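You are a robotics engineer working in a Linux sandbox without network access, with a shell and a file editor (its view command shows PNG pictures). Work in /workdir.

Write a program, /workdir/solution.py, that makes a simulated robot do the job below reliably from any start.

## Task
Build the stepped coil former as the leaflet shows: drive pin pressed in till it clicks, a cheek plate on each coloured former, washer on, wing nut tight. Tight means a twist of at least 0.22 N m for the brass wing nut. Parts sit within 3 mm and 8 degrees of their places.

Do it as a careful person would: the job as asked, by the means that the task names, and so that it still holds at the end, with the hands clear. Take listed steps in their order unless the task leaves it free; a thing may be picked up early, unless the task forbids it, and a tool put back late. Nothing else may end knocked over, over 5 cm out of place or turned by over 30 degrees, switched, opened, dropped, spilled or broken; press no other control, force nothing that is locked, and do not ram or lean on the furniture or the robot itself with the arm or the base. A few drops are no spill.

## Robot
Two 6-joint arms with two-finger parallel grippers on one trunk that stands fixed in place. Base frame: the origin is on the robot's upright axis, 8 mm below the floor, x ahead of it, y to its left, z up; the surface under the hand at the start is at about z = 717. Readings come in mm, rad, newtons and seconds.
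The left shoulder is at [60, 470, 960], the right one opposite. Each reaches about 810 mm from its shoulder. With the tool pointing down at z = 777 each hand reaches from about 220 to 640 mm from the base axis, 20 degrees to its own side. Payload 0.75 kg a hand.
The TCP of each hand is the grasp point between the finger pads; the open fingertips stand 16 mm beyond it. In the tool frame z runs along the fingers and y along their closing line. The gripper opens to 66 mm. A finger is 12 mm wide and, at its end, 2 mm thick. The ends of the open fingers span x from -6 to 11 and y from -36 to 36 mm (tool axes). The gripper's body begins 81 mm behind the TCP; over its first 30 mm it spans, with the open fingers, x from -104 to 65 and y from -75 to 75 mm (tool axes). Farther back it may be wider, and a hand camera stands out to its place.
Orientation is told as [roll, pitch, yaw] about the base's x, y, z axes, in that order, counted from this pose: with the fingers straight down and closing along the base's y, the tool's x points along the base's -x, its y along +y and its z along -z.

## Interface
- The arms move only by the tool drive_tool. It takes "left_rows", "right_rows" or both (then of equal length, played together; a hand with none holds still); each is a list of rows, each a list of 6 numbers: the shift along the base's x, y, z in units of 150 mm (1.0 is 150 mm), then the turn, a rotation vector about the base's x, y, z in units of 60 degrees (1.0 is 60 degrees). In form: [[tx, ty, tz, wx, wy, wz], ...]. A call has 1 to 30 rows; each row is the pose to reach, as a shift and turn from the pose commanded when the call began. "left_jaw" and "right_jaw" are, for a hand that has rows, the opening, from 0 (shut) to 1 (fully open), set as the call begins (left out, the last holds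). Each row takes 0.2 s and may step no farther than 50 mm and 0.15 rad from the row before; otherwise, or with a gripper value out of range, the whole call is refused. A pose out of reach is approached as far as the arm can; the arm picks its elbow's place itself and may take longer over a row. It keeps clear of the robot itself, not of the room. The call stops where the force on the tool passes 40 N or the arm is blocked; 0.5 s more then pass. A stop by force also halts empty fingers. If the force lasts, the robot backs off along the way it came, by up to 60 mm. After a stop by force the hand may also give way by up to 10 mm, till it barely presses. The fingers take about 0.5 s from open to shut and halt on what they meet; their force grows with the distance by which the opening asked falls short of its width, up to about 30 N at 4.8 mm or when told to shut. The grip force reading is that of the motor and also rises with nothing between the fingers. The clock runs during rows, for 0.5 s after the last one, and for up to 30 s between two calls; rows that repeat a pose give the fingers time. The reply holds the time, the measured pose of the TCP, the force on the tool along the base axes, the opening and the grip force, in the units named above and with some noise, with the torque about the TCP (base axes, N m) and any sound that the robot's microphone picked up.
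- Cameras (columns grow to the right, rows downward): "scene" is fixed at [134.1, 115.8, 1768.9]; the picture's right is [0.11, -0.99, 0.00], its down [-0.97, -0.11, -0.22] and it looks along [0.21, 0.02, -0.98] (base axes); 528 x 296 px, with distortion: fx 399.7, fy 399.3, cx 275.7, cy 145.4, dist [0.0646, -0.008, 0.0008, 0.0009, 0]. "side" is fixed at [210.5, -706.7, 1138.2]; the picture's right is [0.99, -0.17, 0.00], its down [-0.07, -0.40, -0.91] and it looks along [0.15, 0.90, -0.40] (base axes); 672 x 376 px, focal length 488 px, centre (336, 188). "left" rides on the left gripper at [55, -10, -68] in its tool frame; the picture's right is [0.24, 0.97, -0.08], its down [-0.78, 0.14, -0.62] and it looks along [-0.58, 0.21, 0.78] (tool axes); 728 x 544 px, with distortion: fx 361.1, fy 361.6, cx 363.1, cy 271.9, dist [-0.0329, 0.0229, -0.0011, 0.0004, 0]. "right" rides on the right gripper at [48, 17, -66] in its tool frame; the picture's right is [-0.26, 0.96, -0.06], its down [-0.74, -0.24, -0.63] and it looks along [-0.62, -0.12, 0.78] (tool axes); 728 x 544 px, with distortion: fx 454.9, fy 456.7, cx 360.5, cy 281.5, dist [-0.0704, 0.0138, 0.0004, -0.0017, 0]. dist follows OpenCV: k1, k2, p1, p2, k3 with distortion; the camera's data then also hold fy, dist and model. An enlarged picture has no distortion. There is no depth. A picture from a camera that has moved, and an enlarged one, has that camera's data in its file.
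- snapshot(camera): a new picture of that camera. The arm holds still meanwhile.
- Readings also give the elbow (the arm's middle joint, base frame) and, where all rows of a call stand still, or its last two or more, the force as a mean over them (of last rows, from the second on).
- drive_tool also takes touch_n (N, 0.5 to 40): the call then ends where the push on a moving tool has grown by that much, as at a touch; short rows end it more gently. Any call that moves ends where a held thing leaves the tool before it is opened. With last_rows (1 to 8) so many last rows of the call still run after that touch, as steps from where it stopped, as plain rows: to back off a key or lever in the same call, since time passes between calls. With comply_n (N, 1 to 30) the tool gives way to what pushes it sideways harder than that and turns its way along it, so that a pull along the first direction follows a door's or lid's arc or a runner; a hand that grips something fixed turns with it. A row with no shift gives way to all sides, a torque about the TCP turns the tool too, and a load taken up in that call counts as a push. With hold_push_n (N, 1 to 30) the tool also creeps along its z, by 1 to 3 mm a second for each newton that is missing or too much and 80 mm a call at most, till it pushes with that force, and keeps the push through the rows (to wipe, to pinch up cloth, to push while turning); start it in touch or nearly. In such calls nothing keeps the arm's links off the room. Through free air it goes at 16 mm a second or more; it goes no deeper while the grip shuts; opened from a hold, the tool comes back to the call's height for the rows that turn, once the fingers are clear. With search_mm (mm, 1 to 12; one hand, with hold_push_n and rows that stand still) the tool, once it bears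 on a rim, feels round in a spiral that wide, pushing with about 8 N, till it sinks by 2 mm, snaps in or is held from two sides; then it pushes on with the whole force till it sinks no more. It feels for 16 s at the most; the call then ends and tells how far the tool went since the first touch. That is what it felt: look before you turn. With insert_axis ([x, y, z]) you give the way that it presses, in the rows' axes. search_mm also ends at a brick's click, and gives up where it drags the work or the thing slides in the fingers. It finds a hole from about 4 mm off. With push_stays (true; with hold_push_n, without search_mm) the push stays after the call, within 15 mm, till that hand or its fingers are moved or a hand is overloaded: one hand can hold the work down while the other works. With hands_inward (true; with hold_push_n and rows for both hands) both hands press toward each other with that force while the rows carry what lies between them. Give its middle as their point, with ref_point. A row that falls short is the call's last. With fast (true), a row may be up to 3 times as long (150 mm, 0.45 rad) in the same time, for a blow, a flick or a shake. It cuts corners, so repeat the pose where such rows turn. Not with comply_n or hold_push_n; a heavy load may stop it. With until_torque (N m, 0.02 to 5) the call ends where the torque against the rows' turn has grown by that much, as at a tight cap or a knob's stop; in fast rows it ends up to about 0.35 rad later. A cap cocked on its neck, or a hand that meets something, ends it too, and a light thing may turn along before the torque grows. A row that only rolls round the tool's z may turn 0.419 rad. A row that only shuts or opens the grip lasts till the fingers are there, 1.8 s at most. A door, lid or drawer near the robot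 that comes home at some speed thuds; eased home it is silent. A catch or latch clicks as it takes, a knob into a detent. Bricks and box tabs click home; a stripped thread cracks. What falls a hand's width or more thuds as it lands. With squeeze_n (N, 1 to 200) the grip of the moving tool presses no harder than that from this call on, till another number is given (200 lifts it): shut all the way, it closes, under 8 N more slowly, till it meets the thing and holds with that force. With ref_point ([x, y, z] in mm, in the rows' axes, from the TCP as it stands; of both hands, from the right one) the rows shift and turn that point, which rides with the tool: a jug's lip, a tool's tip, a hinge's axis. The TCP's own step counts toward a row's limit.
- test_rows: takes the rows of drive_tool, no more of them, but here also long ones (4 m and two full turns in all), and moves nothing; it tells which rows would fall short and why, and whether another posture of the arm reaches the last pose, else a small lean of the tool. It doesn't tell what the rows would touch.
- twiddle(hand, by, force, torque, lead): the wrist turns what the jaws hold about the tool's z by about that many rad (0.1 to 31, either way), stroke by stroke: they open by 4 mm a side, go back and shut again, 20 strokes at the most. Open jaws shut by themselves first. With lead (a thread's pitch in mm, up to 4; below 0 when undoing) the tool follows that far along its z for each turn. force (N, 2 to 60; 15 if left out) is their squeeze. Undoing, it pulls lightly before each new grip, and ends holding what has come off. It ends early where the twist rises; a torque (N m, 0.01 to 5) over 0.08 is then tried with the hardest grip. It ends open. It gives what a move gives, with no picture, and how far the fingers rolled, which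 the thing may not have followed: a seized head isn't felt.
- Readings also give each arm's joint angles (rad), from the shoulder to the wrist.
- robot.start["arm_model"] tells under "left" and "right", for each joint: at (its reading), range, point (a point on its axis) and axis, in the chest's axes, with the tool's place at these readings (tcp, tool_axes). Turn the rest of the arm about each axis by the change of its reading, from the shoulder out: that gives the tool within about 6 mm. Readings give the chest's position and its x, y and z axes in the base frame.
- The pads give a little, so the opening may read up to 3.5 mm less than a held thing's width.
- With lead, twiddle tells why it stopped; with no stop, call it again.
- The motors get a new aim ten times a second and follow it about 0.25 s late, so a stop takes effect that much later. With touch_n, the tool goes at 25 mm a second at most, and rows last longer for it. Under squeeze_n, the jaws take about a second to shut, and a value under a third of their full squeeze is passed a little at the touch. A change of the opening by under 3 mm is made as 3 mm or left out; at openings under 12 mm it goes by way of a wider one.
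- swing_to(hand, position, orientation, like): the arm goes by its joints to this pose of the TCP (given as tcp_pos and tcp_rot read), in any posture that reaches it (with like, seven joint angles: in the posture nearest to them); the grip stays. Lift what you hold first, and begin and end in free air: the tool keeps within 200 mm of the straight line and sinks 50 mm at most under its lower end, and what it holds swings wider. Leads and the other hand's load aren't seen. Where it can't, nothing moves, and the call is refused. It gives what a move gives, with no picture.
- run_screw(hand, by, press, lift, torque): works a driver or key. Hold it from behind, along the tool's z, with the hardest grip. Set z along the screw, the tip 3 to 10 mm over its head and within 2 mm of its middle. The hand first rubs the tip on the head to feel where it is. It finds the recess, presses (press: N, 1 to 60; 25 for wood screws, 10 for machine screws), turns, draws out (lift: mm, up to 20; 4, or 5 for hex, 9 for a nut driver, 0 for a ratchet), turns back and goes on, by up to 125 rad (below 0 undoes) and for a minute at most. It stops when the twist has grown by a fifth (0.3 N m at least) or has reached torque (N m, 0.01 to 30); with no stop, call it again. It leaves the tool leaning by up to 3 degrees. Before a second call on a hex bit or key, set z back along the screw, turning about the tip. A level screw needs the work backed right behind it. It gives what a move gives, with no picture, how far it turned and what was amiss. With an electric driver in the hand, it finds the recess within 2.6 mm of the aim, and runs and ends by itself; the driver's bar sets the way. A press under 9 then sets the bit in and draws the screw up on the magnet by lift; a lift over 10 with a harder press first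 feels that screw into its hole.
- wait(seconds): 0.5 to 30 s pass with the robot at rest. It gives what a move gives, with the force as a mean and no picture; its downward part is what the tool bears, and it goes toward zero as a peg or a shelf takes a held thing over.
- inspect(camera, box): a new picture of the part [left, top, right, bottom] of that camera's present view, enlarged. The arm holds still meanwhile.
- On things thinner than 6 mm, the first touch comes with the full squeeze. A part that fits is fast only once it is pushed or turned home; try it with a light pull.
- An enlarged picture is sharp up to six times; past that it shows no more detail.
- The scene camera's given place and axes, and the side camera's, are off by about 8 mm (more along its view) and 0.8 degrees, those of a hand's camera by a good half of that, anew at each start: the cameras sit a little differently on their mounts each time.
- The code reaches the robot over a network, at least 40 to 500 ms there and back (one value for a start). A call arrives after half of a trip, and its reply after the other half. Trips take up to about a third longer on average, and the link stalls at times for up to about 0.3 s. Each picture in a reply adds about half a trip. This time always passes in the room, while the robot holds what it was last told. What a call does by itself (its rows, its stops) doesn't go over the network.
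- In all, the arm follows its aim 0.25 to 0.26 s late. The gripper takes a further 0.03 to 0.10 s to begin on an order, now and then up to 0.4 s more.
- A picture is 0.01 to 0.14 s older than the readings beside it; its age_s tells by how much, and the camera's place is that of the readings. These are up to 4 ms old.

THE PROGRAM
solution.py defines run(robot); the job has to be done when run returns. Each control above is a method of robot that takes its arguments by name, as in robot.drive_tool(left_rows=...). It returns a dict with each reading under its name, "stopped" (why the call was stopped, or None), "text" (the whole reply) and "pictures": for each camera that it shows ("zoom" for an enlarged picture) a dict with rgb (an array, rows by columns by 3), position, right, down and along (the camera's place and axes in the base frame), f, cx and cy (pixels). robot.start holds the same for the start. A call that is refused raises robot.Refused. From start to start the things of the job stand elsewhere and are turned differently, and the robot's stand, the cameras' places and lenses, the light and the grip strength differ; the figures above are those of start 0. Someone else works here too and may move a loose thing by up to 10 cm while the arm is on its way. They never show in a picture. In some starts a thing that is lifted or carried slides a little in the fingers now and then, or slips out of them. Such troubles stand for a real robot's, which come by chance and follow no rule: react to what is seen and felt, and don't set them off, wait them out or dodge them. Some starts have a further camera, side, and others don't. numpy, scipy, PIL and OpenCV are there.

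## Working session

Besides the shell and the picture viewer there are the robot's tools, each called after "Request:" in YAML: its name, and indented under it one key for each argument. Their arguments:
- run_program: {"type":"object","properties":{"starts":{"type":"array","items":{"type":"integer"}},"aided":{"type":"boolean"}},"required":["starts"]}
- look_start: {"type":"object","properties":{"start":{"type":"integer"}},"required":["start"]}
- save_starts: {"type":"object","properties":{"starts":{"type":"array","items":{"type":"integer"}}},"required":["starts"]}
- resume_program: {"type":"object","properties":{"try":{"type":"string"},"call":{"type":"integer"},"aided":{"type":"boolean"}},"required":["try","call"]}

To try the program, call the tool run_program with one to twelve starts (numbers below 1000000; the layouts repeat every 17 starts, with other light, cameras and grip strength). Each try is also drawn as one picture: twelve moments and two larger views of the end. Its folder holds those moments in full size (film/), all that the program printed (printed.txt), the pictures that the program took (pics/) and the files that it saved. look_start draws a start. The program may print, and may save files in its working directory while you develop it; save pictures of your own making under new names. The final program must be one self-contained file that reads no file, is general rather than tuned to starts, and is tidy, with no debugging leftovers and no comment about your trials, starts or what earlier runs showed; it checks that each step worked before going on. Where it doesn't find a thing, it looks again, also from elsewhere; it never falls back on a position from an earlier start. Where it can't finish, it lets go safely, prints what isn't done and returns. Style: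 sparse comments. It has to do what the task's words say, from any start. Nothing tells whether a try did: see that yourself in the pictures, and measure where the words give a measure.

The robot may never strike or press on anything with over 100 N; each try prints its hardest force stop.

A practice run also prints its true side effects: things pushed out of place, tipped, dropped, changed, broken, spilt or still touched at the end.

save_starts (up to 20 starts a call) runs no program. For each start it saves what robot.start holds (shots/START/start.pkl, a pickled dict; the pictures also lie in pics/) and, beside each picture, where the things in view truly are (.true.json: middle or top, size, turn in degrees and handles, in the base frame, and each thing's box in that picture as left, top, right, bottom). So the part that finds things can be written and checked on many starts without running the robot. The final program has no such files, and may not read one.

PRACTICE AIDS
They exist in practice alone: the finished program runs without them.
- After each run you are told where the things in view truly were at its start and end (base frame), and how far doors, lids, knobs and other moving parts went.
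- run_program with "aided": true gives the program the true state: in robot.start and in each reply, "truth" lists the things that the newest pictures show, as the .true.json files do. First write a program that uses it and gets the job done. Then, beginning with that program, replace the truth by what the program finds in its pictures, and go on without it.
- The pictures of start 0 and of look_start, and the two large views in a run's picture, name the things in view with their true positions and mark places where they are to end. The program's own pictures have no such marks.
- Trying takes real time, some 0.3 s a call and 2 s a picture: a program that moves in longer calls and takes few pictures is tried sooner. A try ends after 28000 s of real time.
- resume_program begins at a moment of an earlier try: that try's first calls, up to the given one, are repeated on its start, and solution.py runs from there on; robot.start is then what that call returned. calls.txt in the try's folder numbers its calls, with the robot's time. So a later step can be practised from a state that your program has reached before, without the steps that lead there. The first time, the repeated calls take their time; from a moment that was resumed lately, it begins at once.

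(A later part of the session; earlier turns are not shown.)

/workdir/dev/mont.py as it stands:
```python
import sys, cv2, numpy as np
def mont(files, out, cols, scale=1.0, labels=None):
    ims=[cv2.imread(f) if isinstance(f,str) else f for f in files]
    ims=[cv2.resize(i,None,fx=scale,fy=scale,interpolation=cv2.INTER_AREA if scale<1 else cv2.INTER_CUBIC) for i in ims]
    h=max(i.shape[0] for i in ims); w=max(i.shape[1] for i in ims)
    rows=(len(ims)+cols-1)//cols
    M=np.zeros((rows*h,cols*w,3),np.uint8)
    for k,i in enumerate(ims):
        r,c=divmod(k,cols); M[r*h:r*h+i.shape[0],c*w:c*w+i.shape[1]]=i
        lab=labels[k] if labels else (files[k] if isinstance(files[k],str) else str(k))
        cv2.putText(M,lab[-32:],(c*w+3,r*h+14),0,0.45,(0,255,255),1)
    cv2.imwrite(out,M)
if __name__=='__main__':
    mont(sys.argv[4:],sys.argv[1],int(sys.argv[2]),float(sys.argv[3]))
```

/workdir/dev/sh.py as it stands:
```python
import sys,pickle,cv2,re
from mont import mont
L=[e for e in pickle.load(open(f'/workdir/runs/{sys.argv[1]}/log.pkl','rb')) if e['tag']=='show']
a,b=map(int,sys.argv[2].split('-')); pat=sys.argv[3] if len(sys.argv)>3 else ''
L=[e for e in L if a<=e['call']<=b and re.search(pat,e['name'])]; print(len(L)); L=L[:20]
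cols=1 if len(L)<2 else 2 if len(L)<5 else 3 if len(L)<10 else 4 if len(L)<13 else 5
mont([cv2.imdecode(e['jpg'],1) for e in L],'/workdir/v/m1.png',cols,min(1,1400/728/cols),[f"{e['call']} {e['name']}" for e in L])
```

Request:
run_program:
  starts: [1,3,5,8,12,14]
  aided: true

```text
start 1: the program ran to its end; ended at 701 s after 277 calls; force stops 0; side effects: none; picture: runs/049_start1/film.png
truly, at the start (base frame, mm): mandrel foot middle [371.0, 20.0, 772.0], turned 25.0 degrees; white former middle [260.0, -163.0, 727.0], turned 10.0 degrees; brown cheek plate middle [364.0, 360.0, 732.0], turned 3.0 degrees; blue former middle [268.0, -267.0, 727.0], turned 78.0 degrees; brown cheek plate middle [368.0, 274.0, 732.0], turned 3.0 degrees; green former middle [347.0, -181.0, 727.0], turned 23.0 degrees; brown cheek plate middle [372.0, 188.0, 732.0], turned 3.0 degrees; yellow former middle [352.0, -341.0, 727.0], turned 130.0 degrees; brown cheek plate middle [240.0, 356.0, 732.0], turned 10.0 degrees; red former middle [386.0, -259.0, 727.0], turned 63.0 degrees; brown cheek plate middle [242.0, 264.0, 732.0], turned 167.0 degrees; wide washer middle [245.0, 182.0, 731.0], turned 111.0 degrees; drive pin middle [247.0, -316.0, 765.0], turned 88.0 degrees; brass wing nut middle [196.0, -320.0, 731.0], turned -179.0 degrees; former board middle [300.0, -247.0, 728.0], turned -92.0 degrees; cotton thread middle [677.0, -293.0, 714.0]
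truly, at the end (base frame, mm): mandrel foot middle [347.0, 5.0, 772.0], turned 16.0 degrees; white former middle [259.0, -163.0, 727.0], turned 10.0 degrees; brown cheek plate middle [364.0, 360.0, 732.0], turned 3.0 degrees; blue former middle [268.0, -267.0, 727.0], turned 78.0 degrees; brown cheek plate middle [368.0, 274.0, 732.0], turned 3.0 degrees; green former middle [347.0, -181.0, 727.0], turned 23.0 degrees; brown cheek plate middle [372.0, 188.0, 732.0], turned 3.0 degrees; yellow former middle [352.0, -341.0, 727.0], turned 130.0 degrees; brown cheek plate middle [240.0, 356.0, 732.0], turned 10.0 degrees; red former middle [386.0, -259.0, 727.0], turned 63.0 degrees; brown cheek plate middle [242.0, 264.0, 732.0], turned 167.0 degrees; wide washer middle [245.0, 182.0, 731.0], turned 111.0 degrees; drive pin middle [365.0, 10.0, 773.0], turned -60.0 degrees; brass wing nut middle [196.0, -320.0, 731.0], turned -179.0 degrees; cheek board middle [305.0, 271.0, 722.0], turned -87.0 degrees; former board middle [300.0, -247.0, 728.0], turned -92.0 degrees
DONE

start 3: the program ran to its end; ended at 692 s after 266 calls; force stops 0; side effects: none; picture: runs/049_start3/film.png
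truly, at the start (base frame, mm): mandrel foot middle [456.0, 36.0, 760.0], turned 29.0 degrees; white former middle [458.0, -105.0, 713.0], turned 93.0 degrees; brown cheek plate middle [384.0, 385.0, 717.0], turned 6.0 degrees; blue former middle [329.0, -148.0, 713.0], turned 102.0 degrees; brown cheek plate middle [393.0, 298.0, 717.0], turned 6.0 degrees; green former middle [335.0, -234.0, 713.0], turned -56.0 degrees; brown cheek plate middle [402.0, 212.0, 717.0], turned 6.0 degrees; yellow former middle [423.0, -352.0, 713.0], turned -18.0 degrees; brown cheek plate middle [269.0, 379.0, 717.0], turned -19.0 degrees; red former middle [436.0, -287.0, 713.0], turned -53.0 degrees; brown cheek plate middle [280.0, 287.0, 717.0], turned -1.0 degrees; wide washer middle [286.0, 200.0, 717.0], turned 110.0 degrees; drive pin middle [335.0, -322.0, 752.0], turned -173.0 degrees; brass wing nut middle [359.0, -373.0, 711.0], turned -90.0 degrees; former board middle [381.0, -227.0, 714.0], turned -87.0 degrees; cheek board middle [335.0, 292.0, 708.0], turned -84.0 degrees
truly, at the end (base frame, mm): mandrel foot middle [338.0, 1.0, 760.0], turned 48.0 degrees; white former middle [458.0, -105.0, 713.0], turned 93.0 degrees; brown cheek plate middle [384.0, 385.0, 717.0], turned 6.0 degrees; blue former middle [329.0, -148.0, 713.0], turned 102.0 degrees; brown cheek plate middle [393.0, 298.0, 717.0], turned 6.0 degrees; green former middle [335.0, -234.0, 713.0], turned -56.0 degrees; brown cheek plate middle [402.0, 212.0, 717.0], turned 6.0 degrees; yellow former middle [423.0, -352.0, 713.0], turned -18.0 degrees; brown cheek plate middle [269.0, 379.0, 717.0], turned -19.0 degrees; red former middle [436.0, -287.0, 713.0], turned -53.0 degrees; brown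 cheek plate middle [280.0, 287.0, 717.0], turned -1.0 degrees; wide washer middle [286.0, 200.0, 717.0], turned 110.0 degrees; drive pin middle [350.0, 16.0, 760.0], turned 94.0 degrees; brass wing nut middle [359.0, -373.0, 711.0], turned -90.0 degrees; cheek board middle [335.0, 292.0, 708.0], turned -84.0 degrees; former board middle [380.0, -227.0, 714.0], turned -87.0 degrees
DONE

start 5: the program ran to its end; ended at 1007 s after 376 calls; force stops 0; side effects: none; picture: runs/049_start5/film.png
truly, at the start (base frame, mm): mandrel foot middle [514.0, 4.0, 765.0], turned -131.0 degrees; white former middle [368.0, -150.0, 716.0], turned 132.0 degrees; brown cheek plate middle [464.0, 365.0, 721.0], turned -9.0 degrees; blue former middle [495.0, -154.0, 716.0], turned -123.0 degrees; brown cheek plate middle [451.0, 281.0, 721.0], turned -9.0 degrees; green former middle [340.0, -239.0, 716.0], turned -71.0 degrees; brown cheek plate middle [438.0, 197.0, 721.0], turned -9.0 degrees; yellow former middle [455.0, -334.0, 716.0], turned 37.0 degrees; brown cheek plate middle [343.0, 384.0, 721.0], turned -9.0 degrees; red former middle [468.0, -242.0, 716.0], turned 3.0 degrees; brown cheek plate middle [326.0, 302.0, 721.0], turned -161.0 degrees; wide washer middle [317.0, 217.0, 720.0], turned -80.0 degrees; drive pin middle [369.0, -295.0, 757.0], turned 99.0 degrees; brass wing nut middle [370.0, -355.0, 721.0], turned 1.0 degrees; former board middle [407.0, -235.0, 717.0], turned -96.0 degrees; cheek board middle [391.0, 290.0, 711.0], turned -99.0 degrees
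truly, at the end (base frame, mm): mandrel foot middle [334.0, 0.0, 765.0], turned -107.0 degrees; white former middle [368.0, -149.0, 716.0], turned 132.0 degrees; brown cheek plate middle [464.0, 365.0, 721.0], turned -9.0 degrees; blue former middle [496.0, -153.0, 716.0], turned -123.0 degrees; brown cheek plate middle [451.0, 281.0, 721.0], turned -9.0 degrees; green former middle [340.0, -238.0, 716.0], turned -72.0 degrees; brown cheek plate middle [438.0, 197.0, 721.0], turned -9.0 degrees; yellow former middle [455.0, -333.0, 716.0], turned 37.0 degrees; brown cheek plate middle [343.0, 384.0, 721.0], turned -9.0 degrees; red former middle [468.0, -241.0, 716.0], turned 3.0 degrees; brown cheek plate middle [326.0, 302.0, 721.0], turned -161.0 degrees; wide washer middle [317.0, 217.0, 720.0], turned -80.0 degrees; drive pin middle [328.0, -18.0, 765.0], turned 152.0 degrees; brass wing nut middle [369.0, -354.0, 721.0], turned 1.0 degrees; cheek board middle [391.0, 290.0, 711.0], turned -99.0 degrees; former board middle [407.0, -233.0, 717.0], turned -97.0 degrees
DONE

start 8: the program ran to its end; ended at 438 s after 179 calls; force stops 0; side effects: none; picture: runs/049_start8/film.png
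truly, at the start (base frame, mm): mandrel foot middle [358.0, 235.0, 772.0], turned -12.0 degrees; white former middle [390.0, 89.0, 725.0], turned 101.0 degrees; brown cheek plate middle [366.0, 571.0, 729.0], turned 5.0 degrees; blue former middle [313.0, 36.0, 725.0], turned -178.0 degrees; brown cheek plate middle [373.0, 477.0, 729.0], turned 5.0 degrees; green former middle [336.0, -38.0, 725.0], turned -143.0 degrees; brown cheek plate middle [381.0, 383.0, 729.0], turned 5.0 degrees; yellow former middle [417.0, -12.0, 725.0], turned -31.0 degrees; brown cheek plate middle [251.0, 566.0, 729.0], turned 13.0 degrees; red former middle [363.0, -147.0, 725.0], turned -12.0 degrees; brown cheek plate middle [255.0, 465.0, 729.0], turned 11.0 degrees; wide washer middle [263.0, 374.0, 728.0], turned -87.0 degrees; drive pin middle [364.0, -115.0, 765.0], turned 65.0 degrees; brass wing nut middle [309.0, -102.0, 730.0], turned -75.0 degrees; former board middle [385.0, -28.0, 726.0], turned -85.0 degrees; cheek board middle [314.0, 473.0, 719.0], turned -85.0 degrees
truly, at the end (base frame, mm): mandrel foot middle [358.0, 235.0, 772.0], turned -12.0 degrees; white former middle [390.0, 89.0, 725.0], turned 101.0 degrees; brown cheek plate middle [366.0, 571.0, 729.0], turned 5.0 degrees; blue former middle [313.0, 36.0, 725.0], turned -178.0 degrees; brown cheek plate middle [373.0, 477.0, 729.0], turned 5.0 degrees; green former middle [336.0, -38.0, 725.0], turned -143.0 degrees; brown cheek plate middle [381.0, 383.0, 729.0], turned 5.0 degrees; yellow former middle [417.0, -12.0, 725.0], turned -31.0 degrees; brown cheek plate middle [251.0, 566.0, 729.0], turned 13.0 degrees; red former middle [363.0, -147.0, 725.0], turned -12.0 degrees; brown cheek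 plate middle [255.0, 465.0, 729.0], turned 11.0 degrees; wide washer middle [263.0, 374.0, 728.0], turned -87.0 degrees; drive pin middle [377.0, 231.0, 773.0], turned 69.0 degrees; brass wing nut middle [309.0, -102.0, 730.0], turned -75.0 degrees; cheek board middle [314.0, 473.0, 719.0], turned -85.0 degrees; copper wire middle [583.0, 628.0, 720.0]
DONE

start 12: the program ran to its end; ended at 799 s after 308 calls; force stops 0; side effects: none; picture: runs/049_start12/film.png
truly, at the start (base frame, mm): mandrel foot middle [393.0, -32.0, 768.0], turned 160.0 degrees; white former middle [257.0, -185.0, 722.0], turned 176.0 degrees; brown cheek plate middle [438.0, 310.0, 727.0], turned -6.0 degrees; blue former middle [361.0, -333.0, 722.0], turned 6.0 degrees; brown cheek plate middle [428.0, 217.0, 727.0], turned -6.0 degrees; green former middle [356.0, -200.0, 722.0], turned -88.0 degrees; brown cheek plate middle [419.0, 125.0, 727.0], turned -6.0 degrees; yellow former middle [307.0, -390.0, 722.0], turned 174.0 degrees; brown cheek plate middle [303.0, 320.0, 727.0], turned -173.0 degrees; red former middle [390.0, -266.0, 722.0], turned 179.0 degrees; brown cheek plate middle [300.0, 233.0, 727.0], turned 176.0 degrees; wide washer middle [287.0, 139.0, 727.0], turned 66.0 degrees; drive pin middle [254.0, -350.0, 761.0], turned 163.0 degrees; brass wing nut middle [225.0, -355.0, 727.0], turned 146.0 degrees; former board middle [309.0, -272.0, 723.0], turned -94.0 degrees; cheek board middle [363.0, 224.0, 717.0], turned -96.0 degrees
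truly, at the end (base frame, mm): mandrel foot middle [324.0, 3.0, 768.0], turned 172.0 degrees; white former middle [257.0, -185.0, 722.0], turned 176.0 degrees; brown cheek plate middle [438.0, 310.0, 727.0], turned -6.0 degrees; blue former middle [361.0, -333.0, 722.0], turned 6.0 degrees; brown cheek plate middle [428.0, 217.0, 727.0], turned -6.0 degrees; green former middle [356.0, -200.0, 722.0], turned -88.0 degrees; brown cheek plate middle [419.0, 125.0, 727.0], turned -6.0 degrees; yellow former middle [307.0, -390.0, 722.0], turned 174.0 degrees; brown cheek plate middle [303.0, 320.0, 727.0], turned -173.0 degrees; red former middle [390.0, -266.0, 722.0], turned 179.0 degrees; brown cheek plate middle [300.0, 233.0, 727.0], turned 176.0 degrees; wide washer middle [287.0, 139.0, 727.0], turned 66.0 degrees; drive pin middle [365.0, 421.0, 712.0], turned -31.0 degrees; brass wing nut middle [225.0, -355.0, 727.0], turned 146.0 degrees; former board middle [309.0, -272.0, 723.0], turned -94.0 degrees; cheek board middle [363.0, 224.0, 717.0], turned -96.0 degrees
^^^^^^^^^^^^^^^
  File "solution.py", line 1743, in set_in_place
    course = self.start_pin(arm) if thing.kind == 'pin' else self.start_on_post(arm)
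             ~~~~~~~~~~~~~~^^^^^
  File "solution.py", line 1701, in start_pin
    course = self.approach(arm, 60)
  File "solution.py", line 1696, in approach
    self.refresh(self.mandrel, [self.check_load(arm)])
                                ~~~~~~~~~~~~~~~^^^^^
  File "solution.py", line 1325, in check_load
    raise Trouble(f'the {NAMES[arm.load.kind]} sits askew in the fingers')
<run_path>.Trouble: the drive pin sits askew in the fingers

start 14: the program ran to its end; ended at 2608 s after 752 calls; force stops 0; side effects: none; picture: runs/049_start14/film.png
truly, at the start (base frame, mm): mandrel foot middle [340.0, 129.0, 762.0], turned 4.0 degrees; white former middle [361.0, -6.0, 716.0], turned 139.0 degrees; brown cheek plate middle [357.0, 493.0, 721.0], turned 2.0 degrees; blue former middle [260.0, -25.0, 716.0], turned 55.0 degrees; brown cheek plate middle [360.0, 405.0, 721.0], turned 2.0 degrees; green former middle [287.0, -240.0, 714.0], turned 81.0 degrees; brown cheek plate middle [364.0, 316.0, 721.0], turned 2.0 degrees; yellow former middle [356.0, -238.0, 709.0], turned -175.0 degrees; brown cheek plate middle [241.0, 489.0, 721.0], turned -18.0 degrees; red former middle [346.0, -72.0, 716.0], turned -171.0 degrees; brown cheek plate middle [241.0, 402.0, 721.0], turned 167.0 degrees; wide washer middle [243.0, 312.0, 720.0], turned 73.0 degrees; drive pin middle [293.0, -194.0, 754.0], turned -105.0 degrees; brass wing nut middle [236.0, -197.0, 721.0], turned 82.0 degrees; former board middle [319.0, -97.0, 717.0], turned -88.0 degrees; coil former leaflet middle [667.0, 119.0, 837.0], turned -88.0 degrees
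truly, at the end (base frame, mm): mandrel foot middle [298.0, 91.0, 762.0], turned -7.0 degrees; white former middle [361.0, -6.0, 716.0], turned 138.0 degrees; brown cheek plate middle [357.0, 493.0, 721.0], turned 2.0 degrees; blue former middle [260.0, -25.0, 716.0], turned 55.0 degrees; brown cheek plate middle [360.0, 405.0, 721.0], turned 2.0 degrees; green former middle [287.0, -240.0, 714.0], turned 80.0 degrees; brown cheek plate middle [364.0, 316.0, 721.0], turned 2.0 degrees; yellow former middle [356.0, -238.0, 709.0], turned -175.0 degrees; brown cheek plate middle [241.0, 489.0, 721.0], turned -18.0 degrees; red former middle [348.0, -72.0, 716.0], turned -171.0 degrees; brown cheek plate middle [241.0, 402.0, 721.0], turned 167.0 degrees; wide washer middle [243.0, 312.0, 720.0], turned 73.0 degrees; drive pin middle [317.0, 89.0, 762.0], turned 33.0 degrees; brass wing nut middle [236.0, -196.0, 721.0], turned 81.0 degrees; cheek board middle [300.0, 403.0, 711.0], turned -88.0 degrees; copper wire middle [570.0, 544.0, 712.0]
DONE
```

```bash
cd /workdir; for s in 12 14; do echo == $s; grep -v -e settle -e ' cal ' -e drag runs/049_start$s/notes.txt | cut -c1-170 | tail -n +3 | head -110; done
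```

```text
== 12
44 spot pin [ 251.91 -347.47  805.11] [0.6, 0.38, 0.35, 0.31, 0.31, 0.31]
44 spot washer [281.72 141.87 727.95] [0.98, 0.98, 0.98, 0.98, 0.98, 0.98]
44 table 708.919 [('mandrel', [390.0, -29.0, 737.0], True), ('cheek', [294.0, 236.0, 729.0], True), ('cheek', [297.0, 323.0, 729.0], True), ('yellow', [306.0, -387.0, 728
44 CHECKPOINT survey t 110.1 cpu 120.028
45 plan mandrel 0.482 right tilt -0.0 23.416 0 10
45 DRAG [-51.96  30.     0.  ]
48 refresh mandrel 0.88 0.95 [ 0.07 -0.07  0.33  0.04 -0.03 -0.06]
50 refresh mandrel 0.888 0.951 [ 0.07 -0.12  0.04  0.06  0.05 -0.01]
53 at grip [-0.08  0.67  0.36]
54 width 9.0 9.416
72 spot mandrel [320.23   5.84 737.14] [0.97, 0.97, 0.97, 0.97, 0.96, 0.96]
72 FOUND mandrel [320.23   5.84 737.14] 0.001 0.966
74 plan pin 0.542 right tilt -0.0 19.65 0 10
76 refresh pin 0.825 1.0 [ 0.52  0.07 -1.32 -0.05 -0.03 -0.28]
78 refresh pin 0.825 1.0 [ 0.17  0.09 -0.21 -0.06 -0.04 -0.06]
82 at grip [ 1.   -0.32  0.21]
83 width 4.2 5.65
87 SOUND thud
96 spot mandrel [320.33   5.92 736.91] [0.97, 0.97, 0.97, 0.97, 0.97, 0.97]
96 FOUND mandrel [320.33   5.92 736.91] 0.001 0.971
96 CHECKPOINT dropped t 266.5 cpu 134.778
97 TRUTH [{'name': 'drive pin', 'centre': [303.0, -42.0, 730.0], 'size': [6.0, 6.0, 89.0], 'yaw': 174.0, 'tilt': 64, 'foot_top_z': [708.0, 753.0]}]
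105 spot lying pin [299.68 -34.93 731.75] [0.56, 0.56, 0.55, 0.55, 0.55, 0.55]
111 spot lying pin [300.02 -38.14 730.45] [0.53, 0.53, 0.53, 0.53, 0.52, 0.52]
120 spot lying pin [299.02 -36.31 733.18] [0.73, 0.72, 0.72, 0.72, 0.71, 0.71]
128 spot lying pin [299.19 -37.92 732.21] [0.63, 0.63, 0.62, 0.59, 0.59, 0.59]
128 FOUND lying pin [299.19 -37.92 732.21] 0.389 0.629
131 REFUSED [289.53  16.46 815.6 ] fall short: row 4, 5, 6 (row 4: the arm would meet the robot's body; short by 45.0 mm and 0.157 rad; no clear posture reaches the last 
132 REFUSED [286.82  11.56 813.93] fall short: row 4, 5, 6 (row 4: the arm would meet the robot's body; short by 57.0 mm and 0.244 rad; no clear posture reaches the last 
133 REFUSED [286.12   5.39 811.67] fall short: row 4, 5, 6 (row 4: the arm would meet the robot's body; short by 56.0 mm and 0.227 rad; no clear posture reaches the last 
135 plan lying pin 1.102 right tilt -0.0 19.65 0 10
139 refresh pin 0.625 0.8 [-0.22 -1.01 -0.87 -0.13 -0.13  0.44]
141 refresh pin 0.519 1.0 [ 0.19  0.32 -0.33  0.18  0.19 -0.22]
146 at grip [1.21 0.64 0.63]
148 width 4.4 5.65
150 place 3.51 [401.   -48.   712.21] 1.047
154 held lying pin 0.923 0.433 [-0.21 -0.24 -1.85 -0.   -2.55 -0.42] w 4.4
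157 put [0.82 1.3  0.48] [-4.8 -6.3  3.4] 4.4
166 spot lying pin [402.53 -45.49 712.92] [0.72, 0.72, 0.72, 0.72, 0.72, 0.72]
172 spot lying pin [401.49 -47.22 713.15] [0.66, 0.66, 0.66, 0.66, 0.66, 0.66]
172 FOUND lying pin [401.49 -47.22 713.15] 0.001 0.662
175 REFUSED [289.53  16.46 815.6 ] fall short: row 4, 5, 6 (row 4: the arm would meet the robot's body; short by 50.0 mm and 0.175 rad; no clear posture reaches the last 
176 REFUSED [286.82  11.56 813.93] fall short: row 4, 5, 6 (row 4: the arm would meet the robot's body; short by 62.0 mm and 0.244 rad; no clear posture reaches the last 
177 REFUSED [286.12   5.39 811.67] fall short: row 4, 5, 6 (row 4: the arm would meet the robot's body; short by 59.0 mm and 0.227 rad; no clear posture reaches the last 
179 plan lying pin 6.961 left tilt -0.5 19.65 0 10
183 refresh pin 0.767 1.0 [-0.51  1.2   1.55 -0.03  0.02 -1.72]
185 refresh pin 0.667 1.0 [ 0.68 -0.36 -0.29 -0.03  0.02 -1.75]
187 TROUBLE the left hand cannot reach [423. -11. 728.]
195 spot mandrel [320.36   5.83 737.24] [0.97, 0.97, 0.97, 0.97, 0.97, 0.97]
195 FOUND mandrel [320.36   5.83 737.24] 0.001 0.969
202 spot lying pin [401.57 -47.27 712.82] [0.71, 0.71, 0.71, 0.71, 0.71, 0.71]
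208 spot lying pin [402.41 -45.55 713.15] [0.67, 0.67, 0.67, 0.67, 0.66, 0.66]
208 FOUND lying pin [402.41 -45.55 713.15] 0.001 0.671
211 REFUSED [289.57  16.39 815.93] fall short: row 4, 5, 6 (row 4: the arm would meet the robot's body; short by 53.0 mm and 0.192 rad; no clear posture reaches the last 
212 REFUSED [286.87  11.49 814.26] fall short: row 4, 5, 6 (row 4: the arm would meet the robot's body; short by 66.0 mm and 0.262 rad; no clear posture reaches the last 
213 REFUSED [286.17   5.32 812.  ] fall short: row 4, 5, 6 (row 4: the arm would meet the robot's body; short by 59.0 mm and 0.227 rad; no clear posture reaches the last 
216 REFUSED [289.57  16.39 815.93] fall short: row 4, 5, 6 (row 4: the arm would meet the robot's body; short by 53.0 mm and 0.192 rad; no clear posture reaches the last 
217 REFUSED [286.87  11.49 814.26] fall short: row 4, 5, 6 (row 4: the arm would meet the robot's body; short by 66.0 mm and 0.262 rad; no clear posture reaches the last 
218 REFUSED [286.17   5.32 812.  ] fall short: row 4, 5, 6 (row 4: the arm would meet the robot's body; short by 59.0 mm and 0.227 rad; no clear posture reaches the last 
220 plan lying pin 6.933 left tilt -0.5 19.65 0 10
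224 refresh pin 0.8 1.0 [-0.52 -0.74  1.28 -0.01  0.01 -3.27]
226 refresh pin 0.742 1.0 [ 0.1   0.37  0.46 -0.    0.   -0.2 ]
229 TROUBLE the left hand cannot reach [423. -11. 729.]
237 spot mandrel [320.15   5.95 737.44] [0.97, 0.97, 0.97, 0.97, 0.97, 0.97]
237 FOUND mandrel [320.15   5.95 737.44] 0.002 0.975
244 spot lying pin [404.74 -41.98 711.47] [0.71, 0.71, 0.71, 0.71, 0.71, 0.71]
250 spot lying pin [404.3  -42.15 712.87] [0.66, 0.65, 0.65, 0.65, 0.65, 0.65]
250 FOUND lying pin [404.3  -42.15 712.87] 0.002 0.657
253 REFUSED [289.46  16.56 816.17] fall short: row 4, 5, 6 (row 4: the arm would meet the robot's body; short by 50.0 mm and 0.175 rad; no clear posture reaches the last 
254 REFUSED [286.76  11.66 814.51] fall short: row 4, 5, 6 (row 4: the arm would meet the robot's body; short by 62.0 mm and 0.244 rad; no clear posture reaches the last 
255 REFUSED [286.06   5.49 812.25] fall short: row 4, 5, 6 (row 4: the arm would meet the robot's body; short by 58.0 mm and 0.227 rad; no clear posture reaches the last 
258 REFUSED [289.46  16.56 816.17] fall short: row 4, 5, 6 (row 4: the arm would meet the robot's body; short by 50.0 mm and 0.175 rad; no clear posture reaches the last 
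259 REFUSED [286.76  11.66 814.51] fall short: row 4, 5, 6 (row 4: the arm would meet the robot's body; short by 62.0 mm and 0.244 rad; no clear posture reaches the last 
260 REFUSED [286.06   5.49 812.25] fall short: row 4, 5, 6 (row 4: the arm would meet the robot's body; short by 58.0 mm and 0.227 rad; no clear posture reaches the last 
262 plan lying pin 6.893 left tilt -0.5 19.65 0 10
266 refresh pin 0.667 1.0 [-1.66 -1.32 -0.17  0.   -0.   -2.15]
268 refresh pin 0.725 1.0 [-0.49 -1.64 -1.89  0.01 -0.    0.11]
271 at grip [0.77 0.02 3.1 ]
274 width 4.4 5.65
276 held pin 0.19 0.206 [ 1.55  0.    4.57 -0.   23.89  0.  ] w 4.4
276 TROUBLE the drive pin sits askew in the fingers
287 spot mandrel [320.13   5.67 737.35] [0.96, 0.96, 0.96, 0.96, 0.96, 0.96]
287 FOUND mandrel [320.13   5.67 737.35] 0.001 0.956
288 held pin 0.556 0.084 [ -1.73   0.    -2.58  -0.   -27.93  -0.  ] w 4.4
294 held pin 0.308 0.123 [ 2.28  0.    0.13 -0.    4.34  0.  ] w 4.4
294 TROUBLE the drive pin sits askew in the fingers
296 REFUSED [289.25  57.3  780.23] fall short: row 4, 5, 6 (row 4: the arm would meet the robot's body; short by 130.0 mm and 1.134 rad; no clear posture reaches the last
297 REFUSED [337.33  57.17 780.49] fall short: row 4, 5, 6 (row 4: the arm would meet the robot's body; short by 78.0 mm and 0.646 rad; no clear posture reaches the last 
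298 place 0.375 [341.   396.   797.43] 1.047
301 held pin 0.5 0.132 [ 2.73  0.    0.66 -0.   16.15  0.  ] w 4.4
304 put [1.27 0.37 0.57] [-1.6  0.3  8.6] 4.4
308 Traceback (most recent call last):
  File "solution.py", line 1965, in run
    main(restore(robot, Job) if robot.start.get('clock', 1) > 0 else Job(robot))
    ~~~~^^^^^^^^^^^^^^^^^^^^^^^^^^^^^^^^^^^^^^^^^^^^^^^^^^^^^^^^^^^^^^^^^^^^^^^^
  File "solution.py", line 1985, in main
    j.persist(pin, 4); note('DONE'); print('DONE')
    ~~~~~~~~~^^^^^^^^
  File "solution.py", line 1485, in persist
    return self.install(thing)
           ~~~~~~~~~~~~^^^^^^^
  File "solution.py", line 1517, in install
    self.set_in_place(self.holder())
    ~~~~~~~~~~~~~~~~~^^^^^^^^^^^^^^^
  File "solution.py", line 1743, in set_in_place
    course = self.start_pin(arm) if thing.kind == 'pin' else self.start_on_post(arm)
             ~~~~~~~~~~~~~~^^^^^
  File "solution.py", line 1701, in start_pin
    course = self.approach(arm, 60)
  File "solution.py", line 1696, in approach
== 14
45 spot pin [ 290.73 -191.45  797.78] [0.75, 0.28, 0.28, 0.28, 0.28, 0.28]
45 spot washer [235.45 315.01 721.09] [1.0, 1.0, 1.0, 1.0, 1.0, 1.0]
45 table 701.738 [('red', [343.0, -69.0, 721.0], True), ('blue', [256.0, -22.0, 721.0], True), ('white', [357.0, -2.0, 721.0], True), ('cheek', [357.0, 321.0, 722.0], Tru
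45 CHECKPOINT survey t 120.7 cpu 119.544
48 plan mandrel 0.424 left tilt -0.0 23.261 0 10
48 DRAG [-42.43 -42.43   0.  ]
51 refresh mandrel 0.914 0.911 [-0.59 -0.21  0.21 -0.03  0.03  0.06]
53 refresh mandrel 0.92 0.922 [-0.04  0.12 -0.1  -0.13 -0.01 -0.01]
56 at grip [-0.45  0.48  1.13]
57 width 8.8 9.261
70 spot mandrel [293.27  94.69 730.11] [0.98, 0.98, 0.98, 0.98, 0.98, 0.98]
70 FOUND mandrel [293.27  94.69 730.11] 0.001 0.977
72 plan pin 3.112 right tilt -0.5 19.557 0 10
75 refresh pin 0.688 1.0 [ 0.39  0.12 -0.45 -0.   -0.01 -0.01]
77 refresh pin 0.669 1.0 [ 0.16  0.58  0.64 -0.01 -0.01 -0.19]
81 at grip [ 0.31 -0.07  0.92]
82 width 4.0 5.557
86 SOUND thud
96 spot mandrel [293.16  94.81 730.12] [0.98, 0.98, 0.98, 0.98, 0.98, 0.98]
96 FOUND mandrel [293.16  94.81 730.12] 0.003 0.982
96 CHECKPOINT dropped t 284.3 cpu 134.697
97 TRUTH [{'name': 'drive pin', 'centre': [306.0, -34.0, 714.0], 'size': [6.0, 6.0, 87.0], 'yaw': -167.0, 'tilt': 90, 'foot_top_z': [710.0, 717.0]}]
105 spot lying pin [301.97 -20.72 704.87] [0.56, 0.56, 0.56, 0.56, 0.56, 0.56]
111 spot lying pin [303.19 -29.92 713.81] [0.51, 0.51, 0.51, 0.51, 0.51, 0.51]
120 spot lying pin [303.91 -33.9  711.89] [0.63, 0.63, 0.63, 0.63, 0.63, 0.62]
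128 spot lying pin [301.51 -31.67 716.91] [0.53, 0.53, 0.53, 0.52, 0.52, 0.52]
136 spot lying pin [301.57 -22.55 710.97] [0.69, 0.68, 0.68, 0.68, 0.68, 0.68]
144 spot lying pin [303.81 -32.07 713.59] [0.57, 0.56, 0.56, 0.56, 0.56, 0.55]
150 spot lying pin [298.85 -21.25 720.03] [0.53, 0.53, 0.52, 0.51, 0.51, 0.5]
156 spot lying pin [303.72 -31.9  713.47] [0.48, 0.48, 0.48, 0.48, 0.48, 0.47]
162 spot lying pin [304.25 -32.18 712.48] [0.5, 0.5, 0.49, 0.49, 0.49, 0.49]
168 spot lying pin [302.46 -36.3  718.02] [0.54, 0.54, 0.54, 0.54, 0.53, 0.53]
176 spot lying pin [569.44  -9.2  723.9 ] [0.51, 0.5, 0.48, 0.47, 0.47, 0.47]
183 spot lying pin [294.85 -31.4  699.47] [0.54, 0.54, 0.53, 0.53, 0.53, 0.53]
189 spot lying pin [303.68 -42.65 710.18] [0.49, 0.49, 0.48, 0.48, 0.48, 0.47]
195 spot lying pin [154.6  118.96 736.73] [0.51, 0.51, 0.51, 0.51, 0.51, 0.51]
202 spot pin [311.17 100.58 807.74] [0.64, 0.62, 0.62, 0.62, 0.62, 0.62]
208 spot lying pin [301.75 -28.58 712.65] [0.54, 0.54, 0.54, 0.53, 0.53, 0.53]
214 spot pin [173.32 266.   795.53] [0.7, 0.58, 0.58, 0.58, 0.58, 0.58]
219 spot lying pin [300.31 -28.05 719.01] [0.5, 0.5, 0.5, 0.5, 0.5, 0.5]
225 spot lying pin [ 159.94 -310.36  729.66] [0.35, 0.34, 0.34, 0.34, 0.34, 0.34]
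232 spot lying pin [ 225.72 -179.53  713.79] [0.28, 0.28, 0.28, 0.28, 0.28, 0.28]
239 spot lying pin [554.18 268.38 727.97] [0.55, 0.54, 0.54, 0.53, 0.52, 0.52]
245 spot lying pin [558.96 280.08 713.1 ] [0.54, 0.54, 0.54, 0.54, 0.54, 0.53]
251 spot lying pin [316.69 -76.94 727.01] [0.32, 0.32, 0.32, 0.32, 0.32, 0.32]
257 spot lying pin [480.65 475.66 710.03] [0.5, 0.5, 0.49, 0.49, 0.49, 0.49]
263 spot lying pin [550.32 287.72 713.4 ] [0.38, 0.38, 0.38, 0.38, 0.38, 0.38]
269 spot pin [167.11 412.13 796.51] [0.48, 0.45, 0.43, 0.43, 0.43, 0.43]
278 spot lying pin [415.17 322.42 710.05] [0.38, 0.38, 0.38, 0.38, 0.38, 0.38]
284 spot lying pin [560.2  278.39 710.27] [0.62, 0.61, 0.61, 0.61, 0.61, 0.61]
290 spot lying pin [558.35 293.41 712.95] [0.58, 0.58, 0.58, 0.58, 0.57, 0.57]
296 spot pin [298.38 490.64 792.91] [0.61, 0.46, 0.46, 0.46, 0.45, 0.45]
302 spot lying pin [457.32 540.06 701.85] [0.39, 0.39, 0.38, 0.38, 0.38, 0.37]
308 spot pin [340.32 436.97 792.45] [0.43, 0.43, 0.43, 0.43, 0.43, 0.43]
314 spot lying pin [558.63 279.99 714.17] [0.81, 0.79, 0.79, 0.79, 0.79, 0.79]
320 spot lying pin [559.27 280.27 711.78] [0.69, 0.69, 0.69, 0.69, 0.69, 0.69]
320 FOUND lying pin [559.27 280.27 711.78] 0.013 0.692
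326 plan lying pin 7.314 left tilt -0.5 19.557 0 10
329 refresh pin 0.517 1.0 [ 0.95  0.05  0.51  0.    0.   -0.26]
331 refresh pin 0.283 1.0 [ 0.09 -2.9   0.92  0.   -0.    0.03]
331 TROUBLE the drive pin is not where it was
340 spot mandrel [293.27  94.75 730.1 ] [0.99, 0.99, 0.99, 0.98, 0.98, 0.98]
340 FOUND mandrel [293.27  94.75 730.1 ] 0.002 0.986
346 spot pin [560.22 280.31 712.29] []
352 spot pin [418.07 379.97 795.31] [0.45, 0.43, 0.42, 0.42, 0.39, 0.37]
358 spot pin [428.81  35.31 794.71] [0.31, 0.23, 0.23, 0.23, 0.23, 0.21]
364 spot lying pin [493.21 467.34 700.11] [0.53, 0.53, 0.53, 0.52, 0.52, 0.52]
370 spot lying pin [482.71 483.51 704.02] [0.33, 0.33, 0.33, 0.33, 0.32, 0.32]
376 spot pin [306.34 313.12 794.54] [0.52, 0.51, 0.5, 0.5, 0.5, 0.5]
382 spot lying pin [489.44 478.44 700.14] [0.47, 0.46, 0.44, 0.44, 0.44, 0.44]
388 spot pin [311.24 100.33 808.15] [0.65, 0.64, 0.63, 0.63, 0.63, 0.63]
394 spot lying pin [303.82 -32.56 709.88] [0.48, 0.48, 0.48, 0.48, 0.48, 0.47]
400 spot pin [297.99 488.46 798.94] [0.62, 0.47, 0.47, 0.47, 0.47, 0.47]
406 spot lying pin [455.96 541.25 703.98] [0.45, 0.44, 0.44, 0.44, 0.44, 0.44]
413 spot lying pin [300.08 -25.68 707.98] [0.65, 0.64, 0.64, 0.64, 0.64, 0.64]
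421 spot lying pin [157.21 118.87 744.01] [0.53, 0.53, 0.53, 0.51, 0.51, 0.51]
428 spot pin [167.14 406.21 795.91] [0.46, 0.33, 0.31, 0.31, 0.31, 0.31]
437 spot lying pin [282.8  137.02 714.89] [0.35, 0.35, 0.35, 0.35, 0.35, 0.34]
444 spot lying pin [441.4  570.85 704.99] [0.46, 0.46, 0.45, 0.45, 0.45, 0.45]
450 spot lying pin [434.37 605.29 705.37] [0.36, 0.35, 0.35, 0.35, 0.34, 0.34]
456 spot lying pin [302.94 -22.14 697.93] [0.73, 0.73, 0.71, 0.71, 0.71, 0.71]
464 spot lying pin [301.86 -28.69 715.61] [0.56, 0.56, 0.56, 0.56, 0.56, 0.56]
472 spot lying pin [301.26 -23.99 722.24] [0.78, 0.77, 0.77, 0.77, 0.76, 0.76]
480 spot lying pin [303.83 -31.51 713.14] [0.55, 0.55, 0.55, 0.54, 0.54, 0.54]
487 spot pin [331.33 436.61 794.14] [0.43, 0.43, 0.43, 0.43, 0.43, 0.43]
493 spot pin [281.67 490.49 794.66] [0.52, 0.52, 0.52, 0.51, 0.51, 0.5]
499 spot lying pin [436.54 590.78 710.06] [0.38, 0.37, 0.35, 0.35, 0.35, 0.35]
506 spot lying pin [303.35 -32.21 711.88] [0.63, 0.63, 0.63, 0.63, 0.63, 0.63]
515 spot lying pin [302.86 -30.63 714.7 ] [0.55, 0.55, 0.55, 0.55, 0.55, 0.55]
521 spot lying pin [305.61 -47.26 715.34] [0.49, 0.48, 0.48, 0.47, 0.47, 0.47]
527 spot lying pin [301.71 -36.85 719.11] [0.54, 0.54, 0.53, 0.53, 0.53, 0.53]
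534 spot pin [334.28 548.27 794.93] [0.44, 0.43, 0.43, 0.43, 0.43, 0.42]
540 spot lying pin [300.8  -21.03 715.23] [0.49, 0.48, 0.48, 0.48, 0.47, 0.47]
546 spot lying pin [303.66 -31.43 712.92] [0.56, 0.56, 0.55, 0.55, 0.55, 0.55]
552 spot lying pin [301.23 -23.34 712.34] [0.48, 0.47, 0.47, 0.47, 0.47, 0.46]
558 spot lying pin [156.63 127.9  743.  ] [0.54, 0.54, 0.53, 0.53, 0.51, 0.51]
564 spot lying pin [316.91 -78.66 726.15] [0.32, 0.32, 0.32, 0.32, 0.32, 0.32]
570 spot pin [ 334.55 -235.46  794.35] [0.54, 0.35, 0.35, 0.35, 0.34, 0.34]
576 spot lying pin [308.03 -28.96 701.46] [0.53, 0.53, 0.53, 0.53, 0.53, 0.52]
583 spot pin [ 317.48 -222.01  794.72] [0.29, 0.29, 0.29, 0.29, 0.29, 0.29]
583 FOUND lying pin [301.86 -28.69 715.61] 0.02 0.563
588 plan lying pin 0.419 left tilt -0.0 19.557 0 10
592 refresh pin 0.796 0.9 [ 0.5  -0.33 -0.04 -0.01  0.02  0.86]
594 refresh pin 0.64 1.0 [ 0.34 -1.15 -1.84  0.01 -0.   -0.15]
598 at grip [-0.86  0.16  1.41]
599 width 4.2 5.557
601 place 3.627 [257.   -72.   712.39] 0.524
606 held lying pin 0.944 0.6 [ 0.43 -0.04 -0.16  0.01 -0.67 -0.07] w 4.2
609 put [ 0.29 -1.75  1.27] [-4.2 11.8  3.5] 4.2
621 spot lying pin [259.09 -74.17 713.14] [0.75, 0.74, 0.74, 0.73, 0.73, 0.73]
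```

```bash
cd /workdir/dev && timeout 200 python3 sh.py 049_start12 260-305 "pin|held"
```

```text
6
```

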